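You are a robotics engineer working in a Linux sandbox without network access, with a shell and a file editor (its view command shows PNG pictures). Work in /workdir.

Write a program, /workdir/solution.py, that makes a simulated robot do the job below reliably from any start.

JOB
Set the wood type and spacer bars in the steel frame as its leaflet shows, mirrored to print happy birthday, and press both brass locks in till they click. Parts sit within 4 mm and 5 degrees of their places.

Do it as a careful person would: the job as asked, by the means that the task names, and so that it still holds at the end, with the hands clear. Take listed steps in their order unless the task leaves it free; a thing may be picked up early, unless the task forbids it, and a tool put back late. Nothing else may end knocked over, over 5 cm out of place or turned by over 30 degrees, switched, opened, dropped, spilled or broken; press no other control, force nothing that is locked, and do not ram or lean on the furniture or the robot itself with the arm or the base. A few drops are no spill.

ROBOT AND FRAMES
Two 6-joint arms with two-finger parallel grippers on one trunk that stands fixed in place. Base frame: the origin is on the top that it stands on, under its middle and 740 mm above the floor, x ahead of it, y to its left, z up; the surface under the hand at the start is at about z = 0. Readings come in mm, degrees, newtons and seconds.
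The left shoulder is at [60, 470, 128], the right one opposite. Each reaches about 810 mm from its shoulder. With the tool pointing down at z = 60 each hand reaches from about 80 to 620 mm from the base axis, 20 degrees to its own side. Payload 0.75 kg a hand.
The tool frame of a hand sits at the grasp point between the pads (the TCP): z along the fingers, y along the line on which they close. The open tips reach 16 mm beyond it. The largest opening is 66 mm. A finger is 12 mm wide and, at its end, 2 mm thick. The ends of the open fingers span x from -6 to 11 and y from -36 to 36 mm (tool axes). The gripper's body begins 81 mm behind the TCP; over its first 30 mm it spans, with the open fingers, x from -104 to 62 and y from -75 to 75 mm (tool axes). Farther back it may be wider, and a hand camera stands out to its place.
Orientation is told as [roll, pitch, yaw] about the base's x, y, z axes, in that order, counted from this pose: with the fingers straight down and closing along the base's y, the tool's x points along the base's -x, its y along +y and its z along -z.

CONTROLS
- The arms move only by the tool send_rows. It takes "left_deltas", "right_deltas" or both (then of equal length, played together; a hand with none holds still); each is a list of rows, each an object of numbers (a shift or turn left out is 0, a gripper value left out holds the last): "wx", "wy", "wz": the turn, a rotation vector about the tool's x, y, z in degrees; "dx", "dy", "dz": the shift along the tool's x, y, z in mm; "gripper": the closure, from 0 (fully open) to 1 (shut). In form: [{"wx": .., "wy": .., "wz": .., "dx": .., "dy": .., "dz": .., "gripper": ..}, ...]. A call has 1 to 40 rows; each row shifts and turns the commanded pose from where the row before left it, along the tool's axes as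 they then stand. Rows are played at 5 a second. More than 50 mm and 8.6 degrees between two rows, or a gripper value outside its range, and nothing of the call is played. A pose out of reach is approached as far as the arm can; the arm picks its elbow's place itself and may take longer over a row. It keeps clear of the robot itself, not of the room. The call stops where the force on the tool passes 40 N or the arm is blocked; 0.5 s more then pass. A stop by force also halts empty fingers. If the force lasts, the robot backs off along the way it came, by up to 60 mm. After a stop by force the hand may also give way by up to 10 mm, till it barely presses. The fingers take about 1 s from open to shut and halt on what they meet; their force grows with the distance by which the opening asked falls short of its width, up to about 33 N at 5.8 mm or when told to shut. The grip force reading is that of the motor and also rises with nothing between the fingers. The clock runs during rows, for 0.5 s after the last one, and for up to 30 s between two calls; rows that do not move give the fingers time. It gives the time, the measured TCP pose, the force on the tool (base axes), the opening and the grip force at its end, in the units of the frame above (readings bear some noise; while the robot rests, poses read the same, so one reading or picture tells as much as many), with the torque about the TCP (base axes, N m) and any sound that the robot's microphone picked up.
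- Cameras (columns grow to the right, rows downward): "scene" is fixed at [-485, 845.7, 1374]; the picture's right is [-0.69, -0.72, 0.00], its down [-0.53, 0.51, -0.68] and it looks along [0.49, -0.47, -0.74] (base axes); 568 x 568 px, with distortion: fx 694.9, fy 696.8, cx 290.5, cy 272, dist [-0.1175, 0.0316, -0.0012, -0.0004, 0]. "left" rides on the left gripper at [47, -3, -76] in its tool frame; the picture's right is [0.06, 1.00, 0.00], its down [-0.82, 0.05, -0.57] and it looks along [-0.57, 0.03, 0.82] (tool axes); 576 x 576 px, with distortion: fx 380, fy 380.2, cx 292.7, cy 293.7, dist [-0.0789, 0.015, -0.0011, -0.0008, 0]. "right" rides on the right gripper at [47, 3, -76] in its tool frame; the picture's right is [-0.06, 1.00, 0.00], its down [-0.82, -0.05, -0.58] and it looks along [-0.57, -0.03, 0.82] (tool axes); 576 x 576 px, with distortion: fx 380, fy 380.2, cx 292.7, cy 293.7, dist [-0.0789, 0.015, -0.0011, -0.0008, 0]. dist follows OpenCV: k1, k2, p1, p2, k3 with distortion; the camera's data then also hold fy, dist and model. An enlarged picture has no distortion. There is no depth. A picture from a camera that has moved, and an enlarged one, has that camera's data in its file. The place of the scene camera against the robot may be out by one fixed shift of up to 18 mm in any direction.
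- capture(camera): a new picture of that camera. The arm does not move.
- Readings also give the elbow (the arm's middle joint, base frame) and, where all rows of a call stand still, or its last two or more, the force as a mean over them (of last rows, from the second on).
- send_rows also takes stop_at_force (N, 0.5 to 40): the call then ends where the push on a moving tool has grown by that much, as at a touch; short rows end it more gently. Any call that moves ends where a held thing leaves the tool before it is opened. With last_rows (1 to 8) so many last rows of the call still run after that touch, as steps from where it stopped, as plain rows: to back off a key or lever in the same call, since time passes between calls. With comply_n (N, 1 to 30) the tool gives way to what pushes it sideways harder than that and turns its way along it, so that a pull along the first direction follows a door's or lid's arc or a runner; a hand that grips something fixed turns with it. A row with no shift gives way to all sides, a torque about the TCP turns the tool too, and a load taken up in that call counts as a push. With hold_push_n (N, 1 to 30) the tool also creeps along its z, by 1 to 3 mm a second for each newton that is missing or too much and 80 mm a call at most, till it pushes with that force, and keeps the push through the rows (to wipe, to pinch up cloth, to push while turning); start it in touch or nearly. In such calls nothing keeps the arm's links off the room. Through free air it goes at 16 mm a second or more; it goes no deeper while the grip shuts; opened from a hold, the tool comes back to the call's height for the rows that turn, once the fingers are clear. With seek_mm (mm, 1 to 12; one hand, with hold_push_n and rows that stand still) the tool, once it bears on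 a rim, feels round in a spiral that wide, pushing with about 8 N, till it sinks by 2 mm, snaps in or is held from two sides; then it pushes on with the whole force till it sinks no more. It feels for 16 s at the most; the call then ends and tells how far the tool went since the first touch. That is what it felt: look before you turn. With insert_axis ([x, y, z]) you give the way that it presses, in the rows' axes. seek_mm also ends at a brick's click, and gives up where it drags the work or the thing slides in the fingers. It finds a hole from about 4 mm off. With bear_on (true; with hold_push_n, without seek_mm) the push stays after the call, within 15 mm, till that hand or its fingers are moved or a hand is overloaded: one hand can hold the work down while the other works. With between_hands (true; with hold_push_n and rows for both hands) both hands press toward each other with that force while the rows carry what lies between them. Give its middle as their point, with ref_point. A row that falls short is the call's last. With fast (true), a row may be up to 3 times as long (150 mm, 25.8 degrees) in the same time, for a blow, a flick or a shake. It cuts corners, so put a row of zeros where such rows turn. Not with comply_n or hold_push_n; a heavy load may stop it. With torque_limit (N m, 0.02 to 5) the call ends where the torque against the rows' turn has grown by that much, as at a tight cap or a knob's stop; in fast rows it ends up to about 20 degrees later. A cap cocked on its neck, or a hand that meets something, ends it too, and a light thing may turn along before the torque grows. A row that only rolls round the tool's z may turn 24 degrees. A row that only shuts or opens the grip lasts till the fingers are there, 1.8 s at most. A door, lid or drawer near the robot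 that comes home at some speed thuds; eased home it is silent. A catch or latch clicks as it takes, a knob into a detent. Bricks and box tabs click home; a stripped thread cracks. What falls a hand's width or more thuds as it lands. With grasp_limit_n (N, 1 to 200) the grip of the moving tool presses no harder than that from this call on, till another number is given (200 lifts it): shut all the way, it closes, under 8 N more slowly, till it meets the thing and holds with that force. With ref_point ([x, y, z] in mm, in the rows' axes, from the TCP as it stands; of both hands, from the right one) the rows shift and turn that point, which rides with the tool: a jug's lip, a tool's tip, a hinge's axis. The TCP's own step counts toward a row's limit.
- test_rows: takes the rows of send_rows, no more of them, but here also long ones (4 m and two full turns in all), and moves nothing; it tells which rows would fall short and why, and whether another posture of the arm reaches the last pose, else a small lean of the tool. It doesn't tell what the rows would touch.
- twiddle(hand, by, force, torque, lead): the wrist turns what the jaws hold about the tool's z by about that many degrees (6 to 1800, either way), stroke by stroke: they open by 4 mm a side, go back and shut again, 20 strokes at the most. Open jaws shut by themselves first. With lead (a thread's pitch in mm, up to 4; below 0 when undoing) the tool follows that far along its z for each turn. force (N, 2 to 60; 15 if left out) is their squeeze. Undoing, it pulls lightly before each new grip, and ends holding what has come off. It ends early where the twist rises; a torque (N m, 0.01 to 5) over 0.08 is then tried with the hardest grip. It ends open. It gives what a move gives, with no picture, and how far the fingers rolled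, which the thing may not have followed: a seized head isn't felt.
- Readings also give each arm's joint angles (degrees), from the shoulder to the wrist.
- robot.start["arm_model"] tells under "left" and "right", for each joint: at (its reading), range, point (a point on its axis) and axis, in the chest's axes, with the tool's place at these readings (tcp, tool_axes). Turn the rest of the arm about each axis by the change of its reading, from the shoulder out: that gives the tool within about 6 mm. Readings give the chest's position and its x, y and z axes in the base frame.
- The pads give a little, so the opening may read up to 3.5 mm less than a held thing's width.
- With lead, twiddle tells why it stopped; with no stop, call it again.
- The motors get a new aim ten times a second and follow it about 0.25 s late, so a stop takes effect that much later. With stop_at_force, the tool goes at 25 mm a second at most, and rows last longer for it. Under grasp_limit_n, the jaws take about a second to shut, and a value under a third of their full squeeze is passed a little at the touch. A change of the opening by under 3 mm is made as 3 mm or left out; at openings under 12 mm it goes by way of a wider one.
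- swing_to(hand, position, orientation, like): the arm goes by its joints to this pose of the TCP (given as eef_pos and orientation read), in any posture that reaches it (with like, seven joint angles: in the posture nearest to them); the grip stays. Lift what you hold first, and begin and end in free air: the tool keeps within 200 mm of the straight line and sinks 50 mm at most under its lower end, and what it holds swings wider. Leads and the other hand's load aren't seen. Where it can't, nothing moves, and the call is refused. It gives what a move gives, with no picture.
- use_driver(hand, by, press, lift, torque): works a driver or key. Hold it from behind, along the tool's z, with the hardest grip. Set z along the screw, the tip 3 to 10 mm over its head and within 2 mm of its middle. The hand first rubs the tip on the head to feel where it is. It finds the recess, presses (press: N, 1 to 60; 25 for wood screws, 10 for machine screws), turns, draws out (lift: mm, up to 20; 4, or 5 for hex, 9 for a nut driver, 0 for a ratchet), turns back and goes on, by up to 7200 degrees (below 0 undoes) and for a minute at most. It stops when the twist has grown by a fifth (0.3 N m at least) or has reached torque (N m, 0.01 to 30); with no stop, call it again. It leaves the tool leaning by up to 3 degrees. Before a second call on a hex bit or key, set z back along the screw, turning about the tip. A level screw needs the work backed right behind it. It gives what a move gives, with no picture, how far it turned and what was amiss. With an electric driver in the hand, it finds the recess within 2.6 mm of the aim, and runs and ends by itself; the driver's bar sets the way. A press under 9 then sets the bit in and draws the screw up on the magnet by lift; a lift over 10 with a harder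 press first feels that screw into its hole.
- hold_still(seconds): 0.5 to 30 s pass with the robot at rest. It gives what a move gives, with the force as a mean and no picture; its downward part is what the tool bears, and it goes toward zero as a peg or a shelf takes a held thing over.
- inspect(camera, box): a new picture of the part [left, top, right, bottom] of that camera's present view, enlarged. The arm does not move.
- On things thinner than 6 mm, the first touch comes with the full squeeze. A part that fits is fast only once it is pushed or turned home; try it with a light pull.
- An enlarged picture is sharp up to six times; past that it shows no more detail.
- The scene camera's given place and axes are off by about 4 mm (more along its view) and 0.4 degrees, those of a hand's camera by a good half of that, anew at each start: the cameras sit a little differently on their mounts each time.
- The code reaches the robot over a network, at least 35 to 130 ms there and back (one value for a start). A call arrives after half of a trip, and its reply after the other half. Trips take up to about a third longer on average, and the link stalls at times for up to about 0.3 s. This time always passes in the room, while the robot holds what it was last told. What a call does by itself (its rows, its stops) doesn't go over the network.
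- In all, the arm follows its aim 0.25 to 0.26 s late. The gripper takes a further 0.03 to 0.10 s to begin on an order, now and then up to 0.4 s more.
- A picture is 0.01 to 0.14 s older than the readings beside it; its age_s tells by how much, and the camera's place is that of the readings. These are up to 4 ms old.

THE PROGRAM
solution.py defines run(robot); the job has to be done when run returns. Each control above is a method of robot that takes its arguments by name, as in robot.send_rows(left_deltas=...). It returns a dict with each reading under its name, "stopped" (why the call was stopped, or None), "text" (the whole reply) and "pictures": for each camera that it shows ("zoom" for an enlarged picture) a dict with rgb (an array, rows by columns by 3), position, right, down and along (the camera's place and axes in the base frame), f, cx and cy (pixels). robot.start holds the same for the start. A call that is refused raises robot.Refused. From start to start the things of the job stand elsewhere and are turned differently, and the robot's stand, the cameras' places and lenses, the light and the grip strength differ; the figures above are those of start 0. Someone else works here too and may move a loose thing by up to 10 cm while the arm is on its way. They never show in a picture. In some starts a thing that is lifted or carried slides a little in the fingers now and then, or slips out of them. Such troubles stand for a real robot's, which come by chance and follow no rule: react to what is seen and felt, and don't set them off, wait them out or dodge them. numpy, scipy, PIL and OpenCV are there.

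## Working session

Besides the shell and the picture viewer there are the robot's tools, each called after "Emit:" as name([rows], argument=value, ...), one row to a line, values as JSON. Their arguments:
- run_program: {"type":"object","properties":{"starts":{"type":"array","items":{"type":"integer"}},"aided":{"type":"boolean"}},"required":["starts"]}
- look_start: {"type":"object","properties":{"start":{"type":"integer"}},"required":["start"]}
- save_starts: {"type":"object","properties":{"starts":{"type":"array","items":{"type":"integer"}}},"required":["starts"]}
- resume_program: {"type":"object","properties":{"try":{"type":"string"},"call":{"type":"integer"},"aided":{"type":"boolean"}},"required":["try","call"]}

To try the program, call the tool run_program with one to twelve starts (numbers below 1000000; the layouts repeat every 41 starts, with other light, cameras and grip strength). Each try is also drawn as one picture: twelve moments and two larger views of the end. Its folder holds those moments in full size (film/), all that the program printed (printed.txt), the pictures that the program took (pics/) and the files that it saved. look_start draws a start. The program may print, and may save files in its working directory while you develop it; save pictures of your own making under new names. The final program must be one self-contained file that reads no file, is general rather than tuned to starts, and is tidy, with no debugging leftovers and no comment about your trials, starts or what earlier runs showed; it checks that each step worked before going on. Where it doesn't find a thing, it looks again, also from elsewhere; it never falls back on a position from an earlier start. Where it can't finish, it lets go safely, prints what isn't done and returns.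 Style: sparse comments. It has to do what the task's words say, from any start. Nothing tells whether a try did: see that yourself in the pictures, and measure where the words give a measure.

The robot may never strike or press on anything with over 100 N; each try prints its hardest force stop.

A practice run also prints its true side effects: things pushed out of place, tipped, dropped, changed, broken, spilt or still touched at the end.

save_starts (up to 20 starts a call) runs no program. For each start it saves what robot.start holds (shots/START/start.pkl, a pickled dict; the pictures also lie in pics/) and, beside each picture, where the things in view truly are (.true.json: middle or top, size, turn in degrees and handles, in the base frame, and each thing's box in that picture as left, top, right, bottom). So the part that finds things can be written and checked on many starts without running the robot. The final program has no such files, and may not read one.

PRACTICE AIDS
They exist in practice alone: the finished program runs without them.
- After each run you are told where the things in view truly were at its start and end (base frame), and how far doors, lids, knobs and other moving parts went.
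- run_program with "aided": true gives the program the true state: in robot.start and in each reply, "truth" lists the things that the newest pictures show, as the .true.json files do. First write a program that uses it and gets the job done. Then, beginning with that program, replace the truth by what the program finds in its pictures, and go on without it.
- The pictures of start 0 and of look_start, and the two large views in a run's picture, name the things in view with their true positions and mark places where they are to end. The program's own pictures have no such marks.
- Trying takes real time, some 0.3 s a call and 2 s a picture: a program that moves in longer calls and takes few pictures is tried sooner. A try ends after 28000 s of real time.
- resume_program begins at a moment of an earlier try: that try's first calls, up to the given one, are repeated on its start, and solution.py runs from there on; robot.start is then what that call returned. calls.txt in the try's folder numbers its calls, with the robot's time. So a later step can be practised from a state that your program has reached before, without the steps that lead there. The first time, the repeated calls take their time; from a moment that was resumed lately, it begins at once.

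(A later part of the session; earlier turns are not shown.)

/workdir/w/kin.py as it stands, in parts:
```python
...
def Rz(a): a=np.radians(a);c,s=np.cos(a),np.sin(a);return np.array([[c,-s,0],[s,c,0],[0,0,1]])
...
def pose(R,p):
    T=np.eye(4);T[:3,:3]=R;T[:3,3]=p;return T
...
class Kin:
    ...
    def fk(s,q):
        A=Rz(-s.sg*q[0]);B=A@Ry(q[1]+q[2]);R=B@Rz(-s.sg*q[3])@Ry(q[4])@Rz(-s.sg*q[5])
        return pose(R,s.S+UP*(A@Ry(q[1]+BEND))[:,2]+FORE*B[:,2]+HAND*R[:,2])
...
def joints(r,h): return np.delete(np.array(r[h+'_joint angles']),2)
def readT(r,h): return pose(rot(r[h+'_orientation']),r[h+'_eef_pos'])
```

View /workdir/w/a.png

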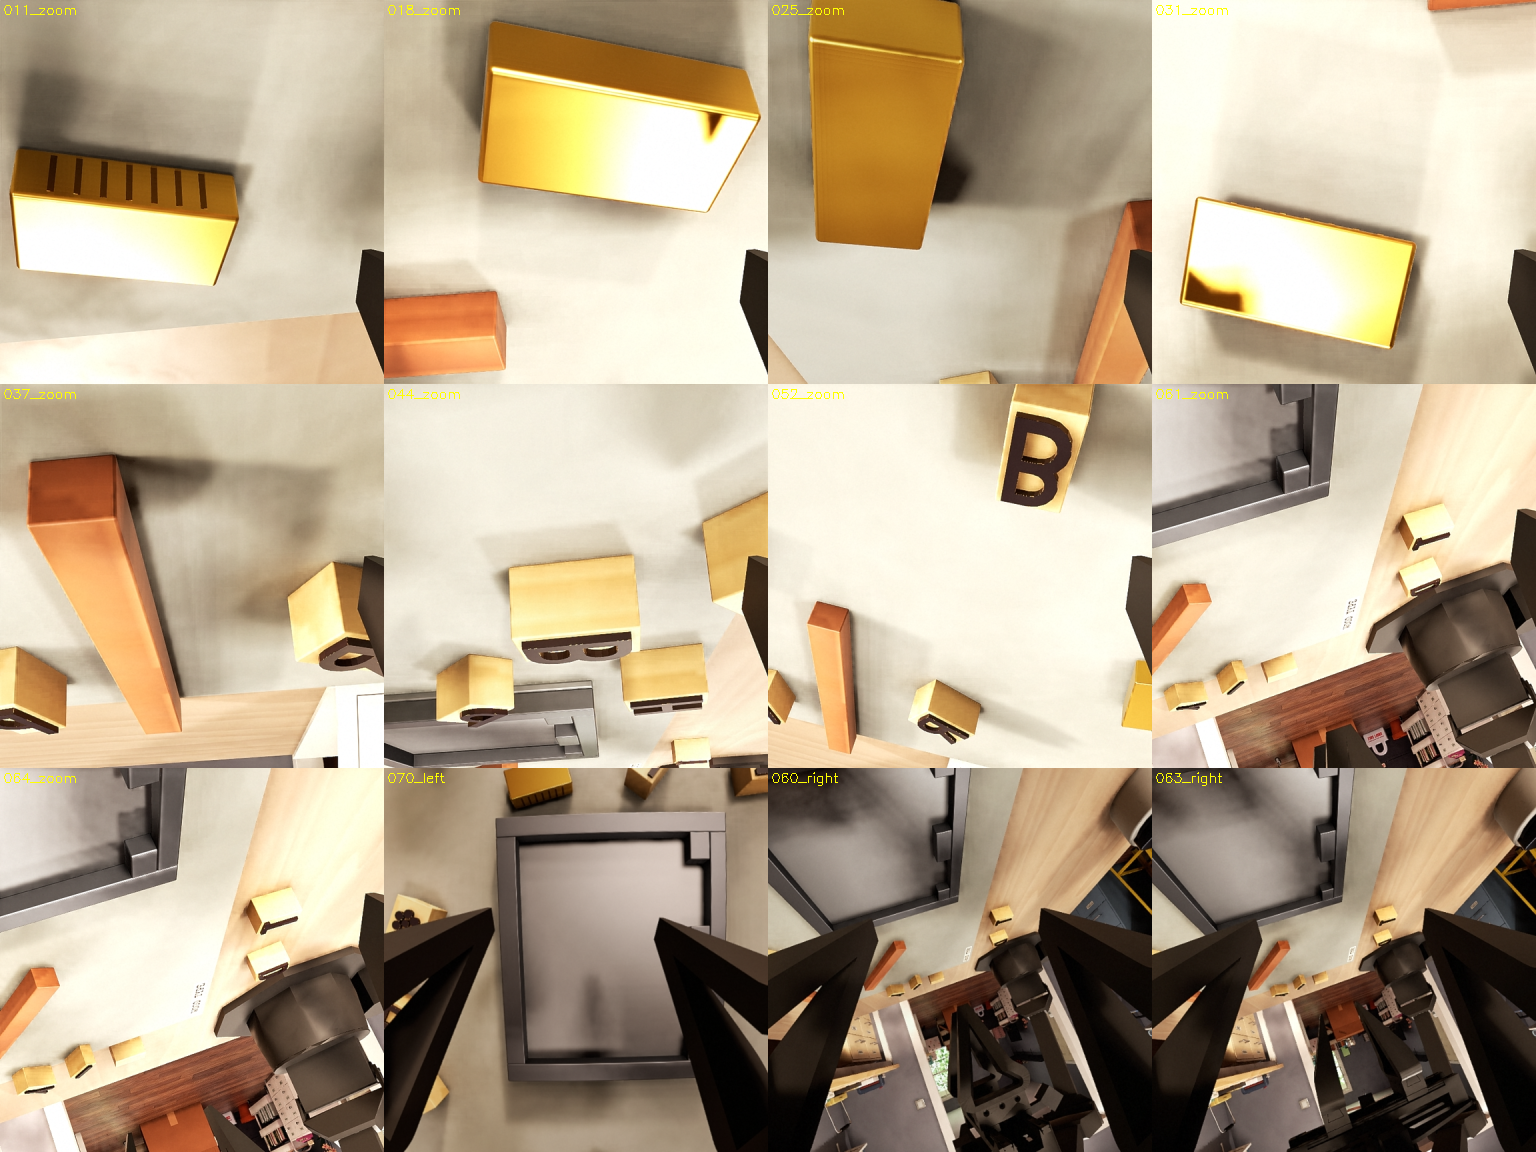

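```bash
cd /workdir; cat > w/vis.py <<'E'
from kin import *
inv=np.linalg.inv
def apply(T,P): return P@T[:3,:3].T+T[:3,3]
def twist(v,about=(0,0,0)):
    R=Rot.from_rotvec(v[3:],degrees=True).as_matrix();c=np.asarray(about,float);return pose(R,v[:3]+c-R@c)
class View:
    def __init__(s,pic):
        s.T=pose(np.column_stack([pic['right'],pic['down'],pic['along']]),pic['position'])
        u,_,vt=np.linalg.svd(s.T[:3,:3]);s.T[:3,:3]=u@vt
        s.f=pic['f'];s.c=np.array([pic['cx'],pic['cy']]);rgb=pic['rgb']
        if 'dist' in pic:
            K=np.array([[s.f,0,s.c[0]],[0,pic['fy'],s.c[1]],[0,0,1]]);N=np.array([[s.f,0,s.c[0]],[0,s.f,s.c[1]],[0,0,1]])
            m=cv2.initUndistortRectifyMap(K,np.array(pic['dist'],float),None,N,rgb.shape[1::-1],cv2.CV_32FC1)
            rgb=cv2.remap(rgb,*m,cv2.INTER_CUBIC,borderMode=cv2.BORDER_REPLICATE)
        s.rgb=rgb;s.img=cv2.GaussianBlur(np.log(rgb.astype(np.float32)+25),(0,0),.7)
        s.free=np.zeros(rgb.shape[:2],np.uint8);s.free[3:-3,3:-3]=1
    def pix(s,Pc): return Pc[...,:2]/np.maximum(Pc[...,2:],1)*s.f+s.c
    def at(s,im,uv,interp=cv2.INTER_LINEAR):
        u=uv.reshape(-1,uv.shape[-2],2).astype(np.float32)
        return cv2.remap(im,u,None,interp,borderMode=cv2.BORDER_CONSTANT).reshape(uv.shape[:-1]+im.shape[2:])
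def hidden(P,eye,boxes):
    out=np.zeros(len(P),bool)
    for T,half in boxes:
        Ti=inv(T);a=apply(Ti,P);d=apply(Ti,eye)-a;d[abs(d)<1e-9]=1e-9
        h=np.asarray(half)-.15;t1=(-h-a)/d;t2=(h-a)/d
        lo=np.minimum(t1,t2).max(1);hi=np.maximum(t1,t2).min(1)
        out|=(lo<hi)&(hi>0)&(lo<1)
    return out
def samples(segs,step):
    P,D,I=[],[],[]
    for i,(a,b) in enumerate(segs):
        a=np.array(a,float);b=np.array(b,float);L=np.linalg.norm(b-a);n=max(1,int(L/step))
        t=(np.arange(n)+.5)/n;P.append(a+np.outer(t,b-a));D.append(np.tile((b-a)/L,(n,1)));I+= [i]*n
    return np.vstack(P),np.vstack(D),np.array(I)
def aabb(x0,x1,y0,y1,z0,z1): return pose(np.eye(3),[(x0+x1)/2,(y0+y1)/2,(z0+z1)/2]),(abs(x1-x0)/2,abs(y1-y0)/2,abs(z1-z0)/2)
def frame_model(g):
    X,Y,H=80.5,96,15;far,side,near,tooth,n0,n1,fl,th=g
    outer=[(X,Y),(X,-Y),(-X,-Y),(-X,Y)]
    inner=[(far,side),(far,-side),(tooth,-side),(tooth,-n1),(near,-n1),(near,-n0),(tooth,-n0),(tooth,n0),(near,n0),(near,n1),(tooth,n1),(tooth,side)]
    segs=[]
    for poly,z0 in((outer,0),(inner,fl)):
        for a,b in zip(poly,poly[1:]+poly[:1]):
            t=th if poly is inner and min(a[0],b[0])<=tooth and max(a[0],b[0])==tooth else H
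            segs+=[((*a,t),(*b,t)),((*a,z0),(*b,z0))]
    boxes=[aabb(far,X,-Y,Y,0,H),aabb(-X,near,-Y,Y,0,H),aabb(-X,X,side,Y,0,H),aabb(-X,X,-Y,-side,0,H),aabb(-X,X,-Y,Y,0,fl),aabb(-X,tooth,-n0,n0,0,th),aabb(-X,tooth,n1,Y,0,th),aabb(-X,tooth,-Y,-n1,0,th)]
    return segs,boxes
def normals(v,M,P,D):
    Pc=apply(M,P);uv=v.pix(Pc);t=v.pix(Pc+D@M[:3,:3].T*.5)-uv;t/=np.linalg.norm(t,axis=1,keepdims=True)+1e-9
    return Pc,uv,t,t[:,::-1]*[1,-1]
def profile(v,uv,t,n,R):
    s=np.arange(-R-1,R+1.1,.5)
    Q=uv[:,None]+n[:,None]*s[:,None]
    I=sum(v.at(v.img,Q+t[:,None]*k) for k in(-2,0,2))/3
    G=np.linalg.norm(I[:,4:]-I[:,:-4],axis=2)
    ok=v.at(v.free,Q,cv2.INTER_NEAREST);G*=ok[:,4:]*ok[:,:-4]
    return s[2:-2],G
def coarse(v,M,P,D,R,rolls=(0,),st=2):
    best=(-1,)
    gx=cv2.Sobel(cv2.GaussianBlur(v.img,(0,0),1.5),-1,1,0)/8;gy=cv2.Sobel(cv2.GaussianBlur(v.img,(0,0),1.5),-1,0,1)/8
    maps=[np.pad(np.tanh(np.linalg.norm(gx*np.cos(a)+gy*np.sin(a),axis=2)*12)*v.free,R+1) for a in np.arange(8)*np.pi/8]
    for roll in rolls:
        Mr=pose(Rz(roll),[0,0,0])@M;Pc,uv,t,n=normals(v,Mr,P,D)
        k=np.round(np.arctan2(n[:,1],n[:,0])/(np.pi/8)).astype(int)%8;S=0
        for (u,w),kk in zip(np.round(uv).astype(int),k):
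            if 0<=u<576 and 0<=w<576: S=S+maps[kk][w+1:w+2*R+2:st,u+1:u+2*R+2:st]-maps[kk][w+1:w+2*R+2:st,u+1:u+2*R+2:st].mean()*0
        i,j=np.unravel_index(S.argmax(),S.shape)
        if S.max()>best[0]:
            c=np.median(uv,axis=0);a=np.append((c-v.c)/v.f,1);b=np.append((c+[j*st-R,i*st-R]-v.c)/v.f,1)
            best=(S.max(),pose(Rot.align_vectors([b],[a])[0].as_matrix(),[0,0,0])@Mr)
    return best[1]
def refine(v,M,P,D,boxes,sigs=(8,6,4,3,2,1.5,1,1),prior=(30,30,30,10,10,10)):
    M0=M
    for sg in sigs:
        vis=~hidden(P,inv(M)[:3,3],boxes)
        Pc,uv,t,n=normals(v,M,P,D);vis&=v.at(v.free,uv[None],cv2.INTER_NEAREST)[0]>0;vis&=Pc[:,2]>10
        Pc,uv,t,n=Pc[vis],uv[vis],t[vis],n[vis]
        s,G=profile(v,uv,t,n,int(2*sg+1))
        peak=np.zeros_like(G);peak[:,1:-1]=G[:,1:-1]*(G[:,1:-1]>=G[:,:-2])*(G[:,1:-1]>G[:,2:])
        W=np.tanh(peak/.25)*np.exp(-.5*(s/sg)**2);k=W.argmax(1).clip(1,len(s)-2);i=np.arange(len(k));w=W[i,k]
        a,b,c=G[i,k-1],G[i,k],G[i,k+1];r=s[k]+.25*(a-c)/np.minimum(a-2*b+c,-1e-6)*(w>0)
        g=np.column_stack([n,-(n*Pc[:,:2]).sum(1)/Pc[:,2]])*v.f/Pc[:,2:];g=g@M[:3,:3]
        J=np.hstack([g,np.cross(P[vis],g)*np.pi/180])
        E=inv(M0)@M;e=np.r_[E[:3,3],Rot.from_matrix(E[:3,:3]).as_rotvec(degrees=True)];Lam=np.diag(1/np.square(prior))
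        x=np.zeros(6)
        for it in range(4):
            ww=w/(1+((r-J@x)/(.5*sg))**2)/sg**2
            x=np.linalg.solve(J.T@(J*ww[:,None])+Lam,J.T@(ww*r)-Lam@e)
        M=M@twist(x)
    return M,dict(vis=vis,r=r-J@x,w=w,uv=uv,n=n,tgt=uv+n*r[:,None],H=J.T@(J*ww[:,None]))
def finger_mask(v):
    g=cv2.GaussianBlur(v.rgb.max(2),(0,0),1.5)
    m=np.zeros(g.shape,np.uint8)
    cv2.fillPoly(m,[np.array([[-20,270],[165,200],[178,250],[60,580],[-20,580]]),np.array([[600,270],[408,200],[395,250],[520,580],[600,580]])],1)
    v.free[m>0]=0
def err6(E): return np.r_[E[:3,3],Rot.from_matrix(E[:3,:3]).as_rotvec(degrees=True)]
E
cat > w/cal1.py <<'E'
from vis import *
from scipy.optimize import least_squares
g=np.array([66.5,82,-68.5,-54.5,17,63,3,15.])
F=pose(np.eye(3),[325,0,9])
data=[]
for run in('007_start0','007_start7','009_start0'):
    for i,e in enumerate(pickle.load(open(f'/workdir/runs/{run}/log.pkl','rb'))['log']):
        if e['tag']!='frame': continue
        v=View(e['pic']);finger_mask(v);segs,boxes=frame_model(g);P,D,I=samples(segs,3)
        M=inv(v.T)@F;vis=~hidden(P,inv(M)[:3,3],boxes)
        M=coarse(v,M,P[vis],D[vis],50,np.arange(-6,6.1,1.5))
        M,info=refine(v,M,P,D,boxes)
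        data.append([run,i,e,v,M,info])
for it in range(4):
    def res(x):
        segs,_=frame_model(x);out=[]
        for d in data:
            S=np.array(segs);info=d[5];Pm=(S[I,0]+(S[I,1]-S[I,0])*tt[:,None])[info['vis']]
            out.append(((d[3].pix(apply(d[4],Pm))-info['tgt'])*info['n']).sum(1)*info['w'])
        return np.concatenate(out)
    S=np.array(segs);tt=((P-S[I,0])*D).sum(1)/np.linalg.norm(S[I,1]-S[I,0],axis=1)
    g=least_squares(res,g,loss='cauchy').x;print(g)
    segs,boxes=frame_model(g);P,D,I=samples(segs,3)
    for d in data: d[4],d[5]=refine(d[3],d[4],P,D,boxes,(3,2,1.5,1.5))
ims=[]
for run,i,e,v,M,info in data:
    Tr=readT(e['r'],e['h']);Tt=F@inv(M)@inv(v.T)@Tr
    print(run[-6:],e['h'][0],joints(e['r'],e['h']).round(),'dp',Tt[:3,3]-Tr[:3,3],'rotW',Rot.from_matrix(Tt[:3,:3]@Tr[:3,:3].T).as_rotvec(degrees=True),'%d %.2f'%(len(info['w']),info['w'].mean()))
    im=v.rgb[...,::-1].copy()
    for (u,w),ww in zip(info['uv'],info['w']): cv2.circle(im,(round(u),round(w)),1,(0,int(255*ww),int(255-255*ww)),-1)
    ims.append(im)
pickle.dump([(run,e['h'],joints(e['r'],e['h']),readT(e['r'],e['h']),F@inv(M)@inv(v.T)@readT(e['r'],e['h']),info['w'].mean()) for run,i,e,v,M,info in data],open('/workdir/w/cal1.pkl','wb'))
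cv2.imwrite('/workdir/w/a.png',np.vstack([np.hstack([ims[k] for k in ks]) for ks in((2,6),(34,64))]))
E
cd w; time python3 cal1.py | awk 'NR<=24 || (NR>36 && NR<=56) || NR>68'
```

```text
[ 66.59  81.99 -68.64 -54.57  16.98  63.     3.1   14.96]
[ 66.68  81.98 -68.73 -54.61  16.98  63.01   3.67  14.89]
[ 66.72  81.97 -68.77 -54.62  16.99  63.03   4.26  14.85]
[ 66.72  81.98 -68.8  -54.62  17.    63.07   4.61  14.86]
start0 l [60. 40. 45.  0. 95. 60.] dp [-1.14  0.72  4.88] rotW [-2.45  0.93 -5.27] 376 0.89
start0 l [60. 40. 54.  0. 85. 60.] dp [-4.4  -6.01  1.82] rotW [-1.18 -1.43 -4.17] 313 0.66
start0 l [ 56.  55.  18.  23. 119.  65.] dp [-0.01  0.68  7.06] rotW [-4.56  0.83 -4.56] 494 0.86
start0 l [60. 42. 45.  0. 95. 16.] dp [0.47 0.57 5.05] rotW [-2.43  1.11 -5.19] 429 0.89
start0 l [ 60.  42.  45.  -0.  95. -29.] dp [ 0.79 -0.4   6.16] rotW [-1.96  1.05 -4.99] 355 0.86
start0 l [ 60.  41.  53.  -0.  86. -29.] dp [ 1.31 -0.75  4.97] rotW [-2.35  1.11 -4.91] 295 0.87
start0 l [ 58.  32.  72.  -0.  78. -32.] dp [ 1.47 -0.59  4.64] rotW [-2.3   1.03 -4.65] 511 0.83
start0 l [ 63.  62.  14.  -0. 104. -27.] dp [ 2.55 -1.9   6.09] rotW [-2.54  1.19 -5.41] 255 0.81
start0 l [ 61.  42.  44.  -0.  95. -89.] dp [ 1.62 -2.32  5.18] rotW [-2.2   1.15 -5.15] 405 0.86
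start0 l [  61.   42.   44.   -0.   95. -172.] dp [-0.66 -4.2   5.33] rotW [-1.9   1.19 -5.08] 425 0.88
start0 l [  61.   42.   44.   -0.   95. -130.] dp [  3.81 -10.23   1.48] rotW [-0.26  3.24 -6.14] 352 0.68
start0 l [  61.   41.   54.   -0.   85. -130.] dp [ 1.64 -7.89  3.33] rotW [-0.94  2.37 -5.73] 271 0.70
start0 l [  61.   50.   14.   -0.  116. -131.] dp [ 1.08 -3.08  6.23] rotW [-2.14  0.74 -5.52] 441 0.88
start0 l [  66.   33.   48.   -1.  100. -172.] dp [ 0.89 -3.92  6.4 ] rotW [-1.79  1.8  -5.19] 378 0.84
start0 l [  66.   30.   53.   -1.   97. -172.] dp [ 0.99 -3.6   6.78] rotW [-1.9   1.83 -5.14] 370 0.85
start0 l [  66.   56.   14.   -0.  117. -172.] dp [ 0.07 -2.11  1.63] rotW [-2.13  2.33 -5.38] 334 0.70
start0 r [51. 16. 79. -1. 86. 54.] dp [0.84 0.74 6.59] rotW [-1.15  0.87 -2.05] 214 0.89
start0 r [51. 16. 85. -1. 77. 54.] dp [ 0.07 -0.36  6.2 ] rotW [-0.72  0.91 -1.86] 202 0.90
start0 r [ 47.  23.  72.  16. 101.  51.] dp [14.1  13.94  8.91] rotW [-7.18  4.61 -1.35] 267 0.88
start0 r [ 47.  23.  72.  14. 101.  48.] dp [14.52 14.7   9.24] rotW [-7.49  4.77 -1.29] 273 0.88
start7 l [60. 40. 45. -0. 94. 60.] dp [-4.51 -3.52  1.72] rotW [ 0.67 -3.63 -3.73] 317 0.82
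start7 l [60. 40. 54. -0. 85. 60.] dp [-5.29 -3.78  1.9 ] rotW [ 0.71 -3.88 -4.24] 269 0.81
start7 l [ 56.  57.  16.  24. 120.  65.] dp [-4.88 -4.92 -2.7 ] rotW [ 0.16 -3.17 -2.24] 475 0.86
start7 l [60. 42. 44. -0. 95. 16.] dp [-4.24 -3.06  1.9 ] rotW [ 0.8  -3.4  -3.73] 421 0.88
start7 l [ 60.  42.  44.  -0.  94. -29.] dp [-3.46 -2.53  1.72] rotW [ 0.93 -3.42 -3.67] 349 0.86
start7 l [ 60.  42.  53.  -0.  85. -29.] dp [-3.74 -2.56  1.7 ] rotW [ 0.94 -3.45 -4.13] 292 0.81
start7 l [ 58.  32.  71.  -0.  78. -32.] dp [-2.57 -2.64  2.26] rotW [ 1.16 -3.25 -4.71] 455 0.80
start7 l [ 63.  62.  14.  -0. 104. -27.] dp [-4.37 -2.97  1.59] rotW [ 0.76 -3.14 -2.96] 248 0.78
start7 l [ 61.  41.  46.  -0.  94. -89.] dp [-2.6  -3.36  1.87] rotW [ 1.07 -3.53 -3.67] 418 0.85
start7 l [  61.   41.   46.   -0.   94. -175.] dp [-2.54 -5.87  2.22] rotW [ 1.29 -3.63 -3.58] 420 0.88
start7 l [  61.   41.   46.   -0.   94. -130.] dp [-1.77 -3.94  2.34] rotW [ 1.05 -3.47 -3.49] 371 0.86
start7 l [  61.   41.   55.   -0.   85. -130.] dp [-1.51 -4.16  2.05] rotW [ 1.21 -3.26 -4.11] 297 0.86
start7 l [  61.   48.   19.   -0.  113. -130.] dp [-4.89 -3.8   2.18] rotW [ 0.91 -3.83 -2.45] 496 0.89
start7 l [  66.   32.   49.   -0.   99. -175.] dp [-0.47 -6.33  3.09] rotW [ 1.08 -3.1  -3.26] 390 0.83
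start7 l [  66.   30.   54.   -1.   96. -175.] dp [-0.35 -6.04  3.29] rotW [ 1.07 -3.25 -3.37] 381 0.83
start7 l [  65.   55.   17.   -0.  115. -175.] dp [-3.44 -6.18  1.19] rotW [ 0.81 -3.04 -2.77] 386 0.87
start7 r [52.  9. 87. -0. 84. 52.] dp [-6.41 -2.82 24.86] rotW [-0.04 -4.48  1.74] 230 0.61
start7 r [51. 10. 93. -0. 74. 52.] dp [ 4.73  1.52 19.68] rotW [-1.18 -4.29  1.85] 197 0.60
start7 r [ 46.  17.  78.  18. 102.  47.] dp [18.49 13.36 11.36] rotW [-4.08  2.7   2.5 ] 279 0.80
start7 r [ 47.  17.  78.  13. 100.  39.] dp [10.68 10.46  7.46] rotW [-2.64  0.7   2.16] 301 0.84
start0 l [ 53.  27.  80.  21.  52. 132.] dp [ 0.8  -2.75  3.28] rotW [-0.3  -2.62 -3.33] 509 0.61
real	0m33.158s
user	0m31.025s
sys	0m3.691s
```

View /workdir/w/a.png

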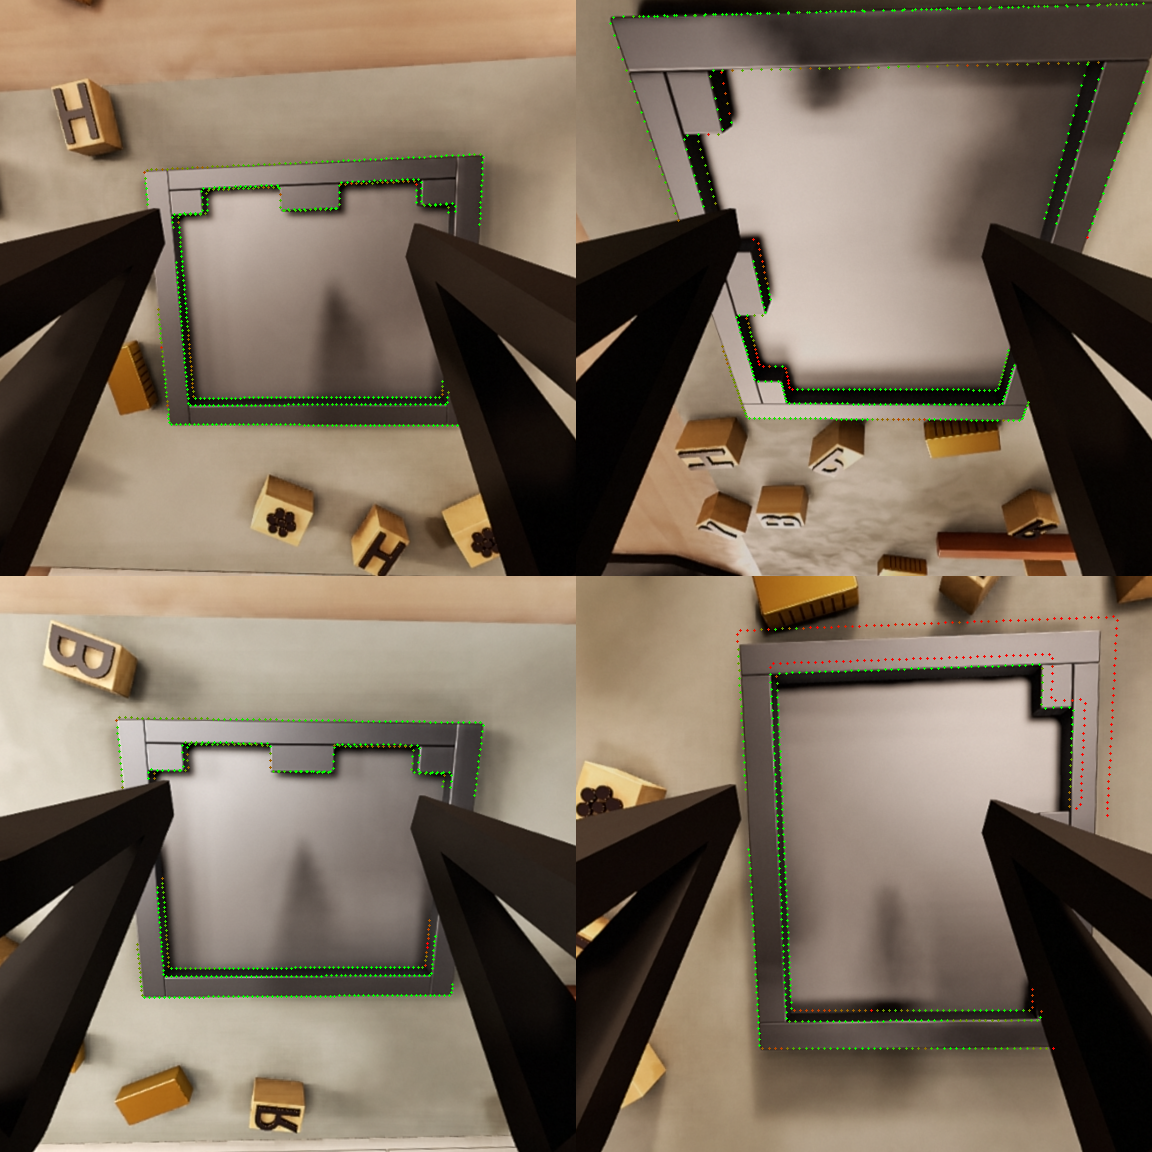

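```bash
cd /workdir/w; cat > cal2.py <<'E'
from vis import *
from scipy.optimize import least_squares
D=pickle.load(open('cal1.pkl','rb'))
for run in('007_start0','007_start7'):
    d=[x for x in D if x[0]==run and x[1]=='left' and x[5]>.795]
    K=Kin('left')
    def model(x,q,Tr):
        return twist(np.r_[x[12:15],0,0,0])@K.fk(q+x[:6])@inv(K.fk(q))@Tr@twist(x[6:12])
    def res(x):
        return np.concatenate([err6(inv(model(x,q,Tr))@Tt)/[.5,.5,.5,.2,.2,.2] for _,_,q,Tr,Tt,_ in d]+[x[:6]/3,x[6:9]/2.5,x[9:12]/.3,x[12:15]/10])
    s=least_squares(res,np.zeros(15),loss='soft_l1');print(run,s.x)
    for _,_,q,Tr,Tt,_ in d:
        M=model(s.x,q,Tr);print(q.round(),Tt[:3,3]-M[:3,3],Rot.from_matrix(Tt[:3,:3]@M[:3,:3].T).as_rotvec(degrees=True))
E
python3 cal2.py
```

```text
007_start0 [-0.73 -0.29  0.17  2.06 -1.13 -5.68  1.41  1.38 -1.04 -0.01 -0.15  0.02 -1.38  1.26  2.47]
[60. 40. 45.  0. 95. 60.] [ 0.03  0.99 -0.59] [-0.29  0.04 -0.15]
[ 56.  55.  18.  23. 119.  65.] [-0.06  0.71 -0.59] [-0.05  0.03  0.04]
[60. 42. 45.  0. 95. 16.] [ 0.18  0.41 -0.34] [-0.09  0.07 -0.12]
[ 60.  42.  45.  -0.  95. -29.] [-0.84  0.12  0.83] [ 0.38 -0.13  0.1 ]
[ 60.  41.  53.  -0.  86. -29.] [-0.4  -0.23 -0.42] [-0.05  0.01 -0.13]
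[ 58.  32.  72.  -0.  78. -32.] [ 0.05  0.06 -0.52] [ 0.05  0.   -0.17]
[ 63.  62.  14.  -0. 104. -27.] [ 0.18 -1.32  0.47] [-0.31  0.1   0.05]
[ 61.  42.  44.  -0.  95. -89.] [-0.39  0.12 -0.2 ] [ 0.05 -0.16 -0.06]
[  61.   42.   44.   -0.   95. -172.] [-0.34 -0.47 -0.16] [ 0.16 -0.06  0.02]
[  61.   50.   14.   -0.  116. -131.] [-0.47  0.03  0.64] [-0.16 -0.31  0.33]
[  66.   33.   48.   -1.  100. -172.] [ 2.05 -0.2   1.14] [0.13 0.37 0.09]
[  66.   30.   53.   -1.   97. -172.] [2.27 0.13 1.5 ] [-0.01  0.48  0.07]
007_start7 [ 1.22  0.81 -0.53 -3.57 -1.12 -2.57  1.54 -0.37 -4.63  0.07 -0.14  0.02 -6.39  0.54  1.96]
[60. 40. 45. -0. 94. 60.] [ 0.14  0.89 -0.27] [-0.34  0.01 -0.16]
[60. 40. 54. -0. 85. 60.] [-0.4   0.53 -0.15] [-0.31 -0.22 -0.13]
[ 56.  57.  16.  24. 120.  65.] [ 0.16 -0.12  0.22] [ 0.08  0.09 -0.11]
[60. 42. 44. -0. 95. 16.] [ 0.24  0.2  -0.04] [-0.12  0.1  -0.11]
[ 60.  42.  44.  -0.  94. -29.] [ 0.03  0.04 -0.27] [-0.   -0.03 -0.04]
[ 60.  42.  53.  -0.  85. -29.] [-0.13 -0.06 -0.38] [-0.   -0.05  0.04]
[ 58.  32.  71.  -0.  78. -32.] [-0.01 -0.28 -0.3 ] [ 0.14 -0.   -0.05]
[ 61.  41.  46.  -0.  94. -89.] [-0.69 -0.2  -0.28] [ 0.03 -0.2  -0.02]
[  61.   41.   46.   -0.   94. -175.] [-0.57 -0.52  0.1 ] [ 0.08 -0.17  0.07]
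[  61.   41.   46.   -0.   94. -130.] [-0.26  0.3   0.17] [-0.11 -0.12  0.16]
[  61.   41.   55.   -0.   85. -130.] [ 0.13 -0.05 -0.13] [0.06 0.08 0.11]
[  61.   48.   19.   -0.  113. -130.] [-2.55  0.69  0.16] [-0.14 -0.67  0.  ]
[  66.   32.   49.   -0.   99. -175.] [ 1.22 -0.37  0.49] [0.17 0.42 0.09]
[  66.   30.   54.   -1.   96. -175.] [ 1.17 -0.13  0.45] [0.13 0.32 0.09]
[  65.   55.   17.   -0.  115. -175.] [ 0.07 -0.26  0.23] [ 0.08  0.07 -0.02]
```

```bash
cd /workdir; python3 - <<'E'
import json,glob,pickle
seen=set()
for f in glob.glob('shots/*/pics/*.true.json'):
    for t in json.load(open(f))['things']:
        if 'block' not in t['name'] and 'frame' not in t['name']:
            k=(t['name'],tuple(t['size']),t['tilt'],tuple(t['foot_top_z']))
            if k not in seen: seen.add(k);print(f,t)
for e in pickle.load(open('runs/009_start0/log.pkl','rb'))['log']:
    for t in e['truth']:
        if 'block' not in t['name'] and 'frame' not in t['name']:
            k=(t['name'],tuple(t['size']),t['tilt'],tuple(t['foot_top_z']))
            if k not in seen: seen.add(k);print(t)
E
```

```text
shots/42/pics/000_scene.true.json {'name': 'spacer bar', 'centre': [397.0, 240.0, 17.0], 'size': [162.0, 17.0, 15.0], 'yaw': -90.0, 'tilt': 0, 'foot_top_z': [9.0, 24.0], 'box': [264, 283, 291, 309]}
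```

```bash
cd /workdir/w
cat > fing.py <<'E'
from vis import *
import json
def load(p):
    j=json.load(open(p+'.json'));j['rgb']=cv2.imread(p+'.png')[...,::-1].copy();return j
out=[]
for p,op in(('006_start0/pics/016_left',66),('006_start0/pics/079_left',32.9),('009_start0/pics/070_left',66)):
    v=View(load('../runs/'+p))
    im=(np.clip(v.rgb[...,::-1]/255.,0,1)**.5*255).astype(np.uint8)
    r=np.array([.06,1,0]);d=np.array([-.82,.05,-.57]);a=np.array([-.57,.03,.82]);Rm=np.column_stack([r,d,a]);u,_,vt=np.linalg.svd(Rm);C=pose(u@vt,[47,-3,-76])
    # resample the picture on the inner face plane of each finger: x -30..30, z -60..25
    for sg in(-1,1):
        X,Z=np.meshgrid(np.arange(-35,35,.125),np.arange(-55,25,.125))
        P=np.stack([X,np.full_like(X,sg*op/2),Z],-1)
        o=v.at(im,v.pix(apply(inv(C),P)))
        for x in range(-30,31,10): cv2.line(o,((x+35)*8,0),((x+35)*8,640),(0,255,255) if x==0 else (0,120,0),1)
        for z in range(-50,21,10): cv2.line(o,(0,(z+55)*8),(560,(z+55)*8),(0,255,255) if z==0 else (0,120,0),1)
        out.append(o)
cv2.imwrite('a.png',np.vstack([np.hstack(out[:2]),np.hstack(out[2:4])]))
E
python3 fing.py
```

```text
(no output)
```

View /workdir/w/a.png

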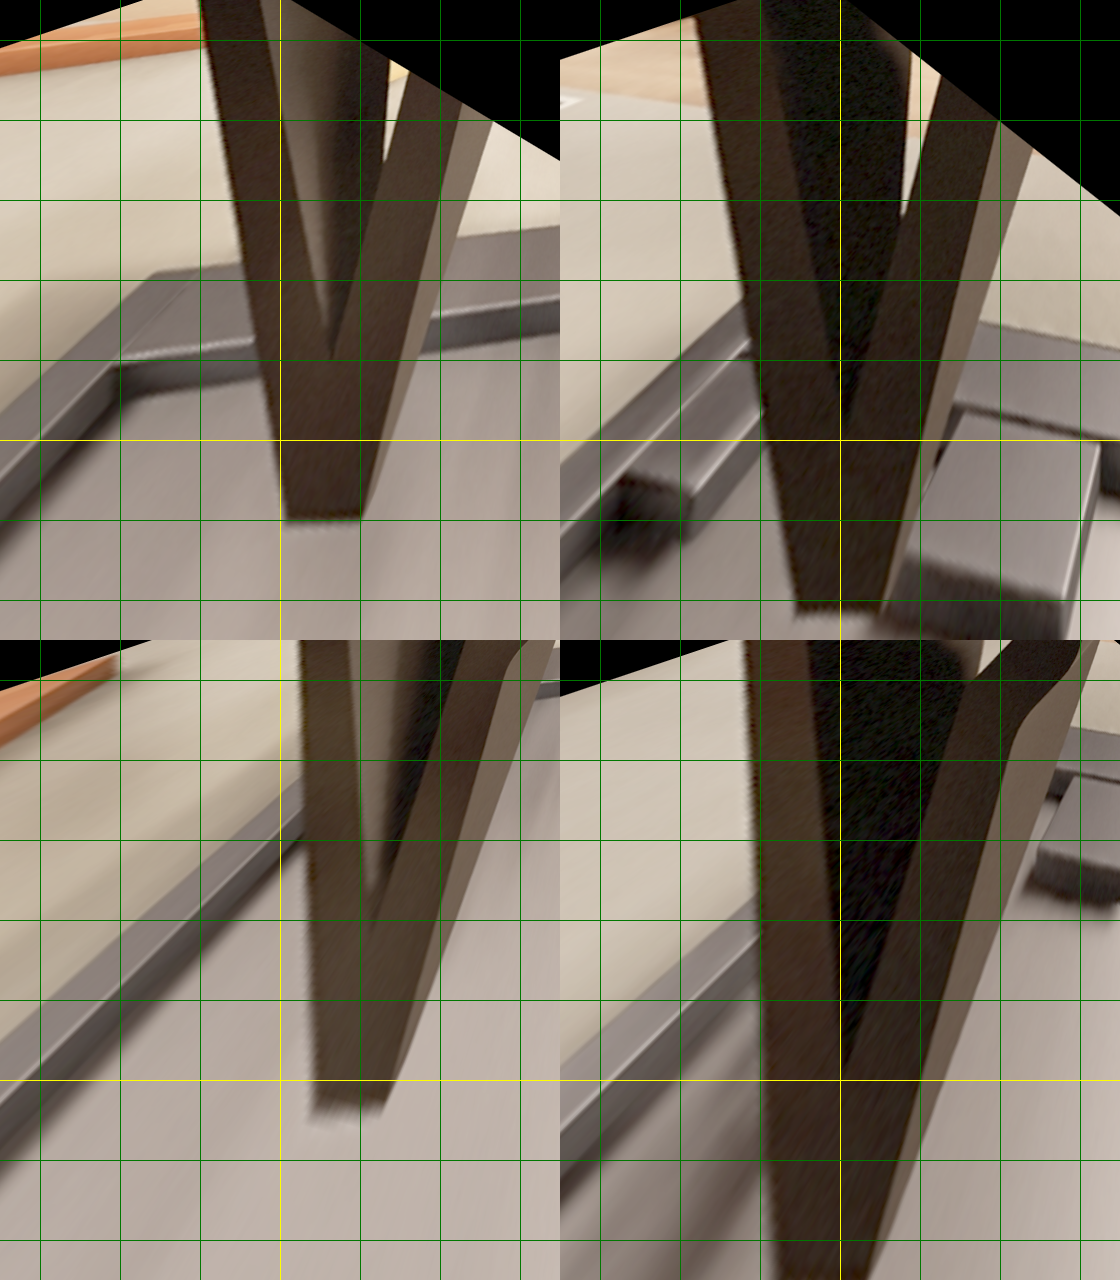

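```bash
cd /workdir/w; cat > fing2.py <<'E'
from vis import *
import json
from scipy.optimize import least_squares
def load(p):
    j=json.load(open(p+'.json'));j['rgb']=cv2.imread(p+'.png')[...,::-1].copy();return j
def segs(g,op):
    x0,x1,s0,s1,t0,ts=g;L=45;S=[]
    for sg in(-1,1):
        y=sg*op/2
        S+=[((x0,y,16),(x1,y,16)),((x0,y,16),(x0-s0*L,y,16-L)),((x1,y+sg*t0,16),(x1+s1*L,y+sg*(t0+ts*L),16-L)),((x1,y,16),(x1+s1*L,y,16-L))]
    return S
g=np.array([-2.5,8,.15,.26,1.5,.25]);data=[]
items=[(load(f'../shots/{s}/pics/000_{h}'),pickle.load(open(f'../shots/{s}/start.pkl','rb')),h,66) for s in range(30) for h in('left','right')]
for pic,r,h,op in items:
    v=View(pic);M0=inv(v.T)@readT(r,h);P,D,I=samples(segs(g,op),1);k=I%4!=3
    M=coarse(v,M0,P[k],D[k],20,st=1)
    d=M[:3,3]-M0[:3,3];M=M0.copy();M[:3,3]+=d
    data.append([v,M0,M,op,None])
pic=load('../runs/006_start0/pics/079_left');v=View(pic);data.append([v,data[0][1],data[0][2],32.9,None])
for it in range(5):
    for d in data:
        P,D,I=samples(segs(g,d[3]),1);d[2],d[4]=refine(d[0],d[2],P,D,[],(5,3,2,1.5) if it==0 else (2,1.5),prior=(5,5,5,.05,.05,.05))
    data[-1][2]=data[0][2]
    S=np.array(segs(g,66));tt=((P-np.array(segs(g,32.9))[I,0])*D).sum(1)/np.linalg.norm(S[I,1]-S[I,0],axis=1)
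    def res(x):
        out=[]
        for d in data:
            S=np.array(segs(x,d[3]));info=d[4];Pm=(S[I,0]+(S[I,1]-S[I,0])*tt[:,None])[info['vis']]
            out.append(((d[0].pix(apply(d[2],Pm))-info['tgt'])*info['n']).sum(1)*info['w']*(4 if d[3]<60 else 1))
        return np.concatenate(out)
    g=least_squares(res,g,loss='cauchy').x
    E=np.array([err6(inv(d[1])@d[2])[:3] for d in data]);print(g.round(3),np.median(E,0),E.std(0))
print(E[:12]);print(inv(data[0][1]),inv(data[1][1]))
ims=[]
for d in(data[0],data[37],data[-1]):
    im=(np.clip(d[0].rgb[...,::-1]/255.,0,1)**.5*255).astype(np.uint8)
    for (u,w),ww in zip(d[4]['uv'],d[4]['w']): cv2.circle(im,(round(u),round(w)),1,(0,int(255*ww),int(255-255*ww)),-1)
    ims.append(im[180:])
cv2.imwrite('a.png',np.hstack(ims))
E
python3 fing2.py
```

```text
[-2.07  8.12  0.16  0.25  1.73  0.26] [ 0.6  -0.44  0.32] [1.86 1.81 1.83]
[-1.93  8.19  0.17  0.25  1.64  0.27] [ 0.59 -0.41  0.4 ] [1.88 1.82 1.92]
[-1.87  8.24  0.17  0.24  1.5   0.28] [ 0.63 -0.39  0.27] [1.9  1.84 1.97]
[-1.83  8.27  0.17  0.24  1.4   0.28] [ 0.61 -0.38  0.29] [1.92 1.84 2.  ]
[-1.8   8.29  0.17  0.24  1.34  0.29] [ 0.59 -0.36  0.36] [1.92 1.84 2.01]
[[ 0.99 -1.69  1.03]
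 [-1.44 -1.58 -1.21]
 [ 2.98  1.64  0.17]
 [-1.53  0.51  0.32]
 [-0.03 -2.84  1.44]
 [-0.3   0.3  -0.01]
 [ 2.53  3.29  2.48]
 [-1.85 -0.62  3.  ]
 [-0.41  1.45  0.68]
 [ 1.75  1.15 -2.97]
 [ 4.77 -2.08  2.8 ]
 [ 0.52 -0.07 -1.  ]]
[[  0.06  -0.82  -0.57  49.09]
 [  1.     0.05   0.03  -2.85]
 [ -0.    -0.58   0.82 -74.57]
 [  0.     0.     0.     1.  ]] [[ -0.06  -0.82  -0.58  46.45]
 [  1.    -0.05  -0.03   3.63]
 [  0.    -0.58   0.82 -75.81]
 [  0.     0.     0.     1.  ]]
```

View /workdir/w/a.png

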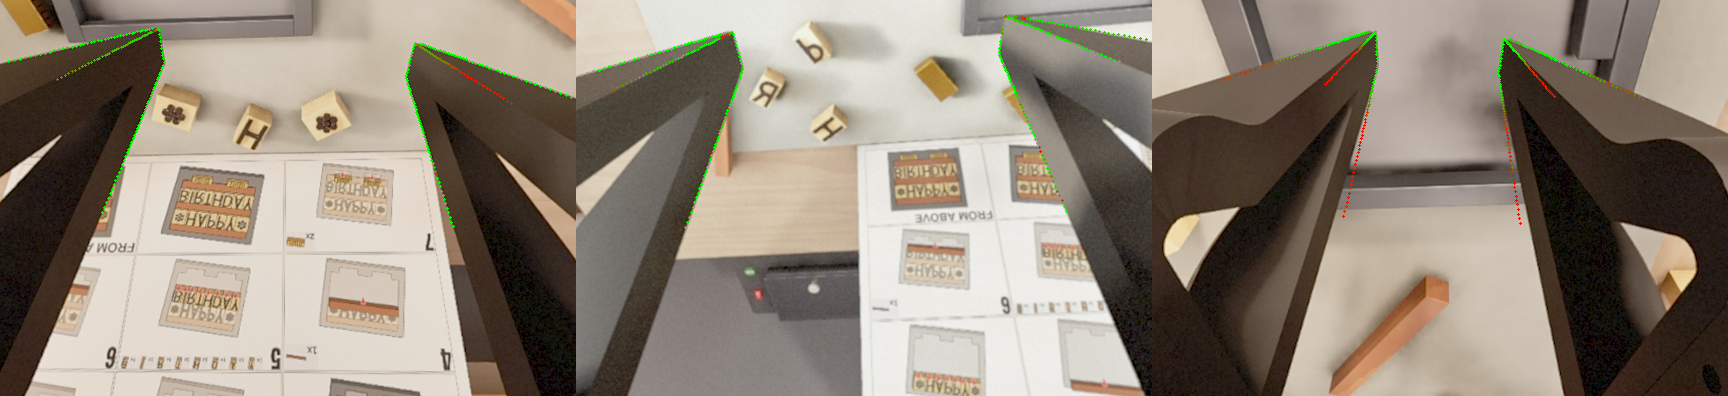

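```bash
cd /workdir/w; python3 - <<'E'
import re
s=open('fing2.py').read()
s=s.replace("x0,x1,s0,s1,t0,ts=g","x0,x1,s0,s1,t0,ts,toe=g").replace("(x0-s0*L,y,16-L)","(x0-s0*L,y+sg*toe*L,16-L)").replace("(x1+s1*L,y,16-L)","(x1+s1*L,y+sg*toe*L,16-L)").replace("g=np.array([-2.5,8,.15,.26,1.5,.25])","g=np.array([-1.5,8.6,.12,.26,1.5,.29,.045])").replace("print(E[:12]);print(inv(data[0][1]),inv(data[1][1]))","")
open('fing2.py','w').write(s)
E
python3 fing2.py; python3 - <<'E'
from vis import *
for e in pickle.load(open('../runs/007_start0/log.pkl','rb'))['log'][::3]:
    v=View(e['pic']);M=inv(readT(e['r'],e['h']))@v.T;print(e['h'],M[:3,3],M[:3,2].round(4)*100,M[:3,0].round(4)*100)
E
```

```text
[-1.47  8.8   0.13  0.24  2.02  0.3   0.05] [-0.37 -0.16  0.11] [1.75 1.9  1.39]
[-1.45  9.02  0.18  0.22  1.7   0.37  0.07] [-0.38 -0.18  0.28] [1.79 1.9  1.47]
[-1.41  9.17  0.22  0.2   1.38  0.43  0.09] [-0.44 -0.18  0.59] [1.84 1.89 1.56]
[-1.37  9.22  0.25  0.19  1.33  0.46  0.1 ] [-0.44 -0.16  0.53] [1.87 1.89 1.69]
[-1.34  9.23  0.27  0.19  1.35  0.47  0.11] [-0.46 -0.17  0.64] [1.9  1.89 1.82]
left [ 49.49  -3.16 -74.71] [-57.52   3.43  81.73] [ 5.93 99.82 -0.02]
left [ 48.54  -5.04 -74.49] [-57.36   3.56  81.84] [ 5.98 99.82 -0.15]
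left [ 46.73  -5.13 -74.57] [-57.46   3.38  81.77] [ 5.82 99.83 -0.03]
left [ 45.72  -1.12 -74.32] [-57.41   3.29  81.81] [ 5.86 99.83  0.1 ]
left [ 44.74  -2.21 -74.64] [-57.33   3.29  81.87] [ 5.84 99.83  0.07]
left [ 46.24  -0.83 -72.59] [-57.94   3.31  81.44] [ 5.89 99.83  0.14]
right [ 46.8    3.4  -75.95] [-57.42  -3.36  81.8 ] [-6.1  99.81 -0.19]
right [ 46.45   3.85 -75.86] [-57.41  -3.39  81.81] [-6.02 99.82 -0.09]
right [ 46.34   3.03 -75.71] [-57.56  -3.53  81.7 ] [-6.02 99.82  0.07]
right [ 46.18   3.04 -75.83] [-57.5   -3.51  81.74] [-6.12 99.81 -0.02]
right [ 46.67   2.23 -75.54] [-57.35  -3.57  81.84] [-6.05 99.82  0.11]
```

```bash
cd /workdir/w; python3 - <<'E'
s=open('fing2.py').read()
s=s.replace("g=np.array([-1.5,8.6,.12,.26,1.5,.29,.045])","g=np.array([-1.5,8.6,.15,.25,1.5,.29,.035])").replace("range(5):\n    for d","range(1):\n    for d")
s+="""
for k in(0,1):
    A=np.array([inv(d[2])[:3,3] for d in data[k:-1:2]]);G=np.array([inv(d[1])[:3,3] for d in data[k:-1:2]])
    print('true',np.median(A,0),A.std(0),'given',np.median(G,0),G.std(0),'corr',[np.corrcoef(A[:,i],G[:,i])[0,1].round(2) for i in range(3)])
    Rm=Rot.from_matrix([d[1][:3,:3].T for d in data[k:-1:2]]);m=Rm.mean();print(m.as_matrix().round(4)*100,(m.inv()*Rm).as_rotvec(degrees=True).std(0))
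"""
open('fing3.py','w').write(s)
E
python3 fing3.py; python3 - <<'E'
from vis import *
for e in pickle.load(open('../runs/007_start0/log.pkl','rb'))['log'][:16:2]:
    v=View(e['pic']);T=readT(e['r'],e['h']);print(e['h'],v.T[:3,3]-apply(T,np.array([47,-3,-76.])))
E
```

```text
[-1.28  8.84  0.21  0.23  1.41  0.35  0.06] [-0.44 -0.2   1.27] [1.85 1.75 1.76]
true [ 47.28  -2.18 -76.17] [1.6  1.31 1.96] given [ 47.45  -2.43 -74.58] [1.4  1.66 0.2 ] corr [np.float64(0.24), np.float64(0.12), np.float64(0.09)]
[[  5.97 -81.66 -57.42]
 [ 99.82   4.89   3.43]
 [  0.01 -57.52  81.8 ]] [0.05 0.05 0.07]
true [ 48.15   3.41 -76.47] [1.6  1.26 1.57] given [ 46.9    3.04 -75.71] [0.55 0.49 0.19] corr [np.float64(0.37), np.float64(-0.22), np.float64(0.11)]
[[ -5.99 -81.65 -57.42]
 [ 99.82  -4.89  -3.46]
 [  0.02 -57.52  81.8 ]] [0.06 0.06 0.07]
left [-2.49 -0.15 -1.29]
left [-2.41 -0.24 -1.89]
left [-2.25 -0.4  -1.21]
left [-2.14 -0.26 -1.42]
left [-2.42 -0.34 -1.71]
left [-2.15 -0.33 -1.39]
left [-2.36 -0.32 -1.37]
left [-2.24 -0.66 -1.43]
```

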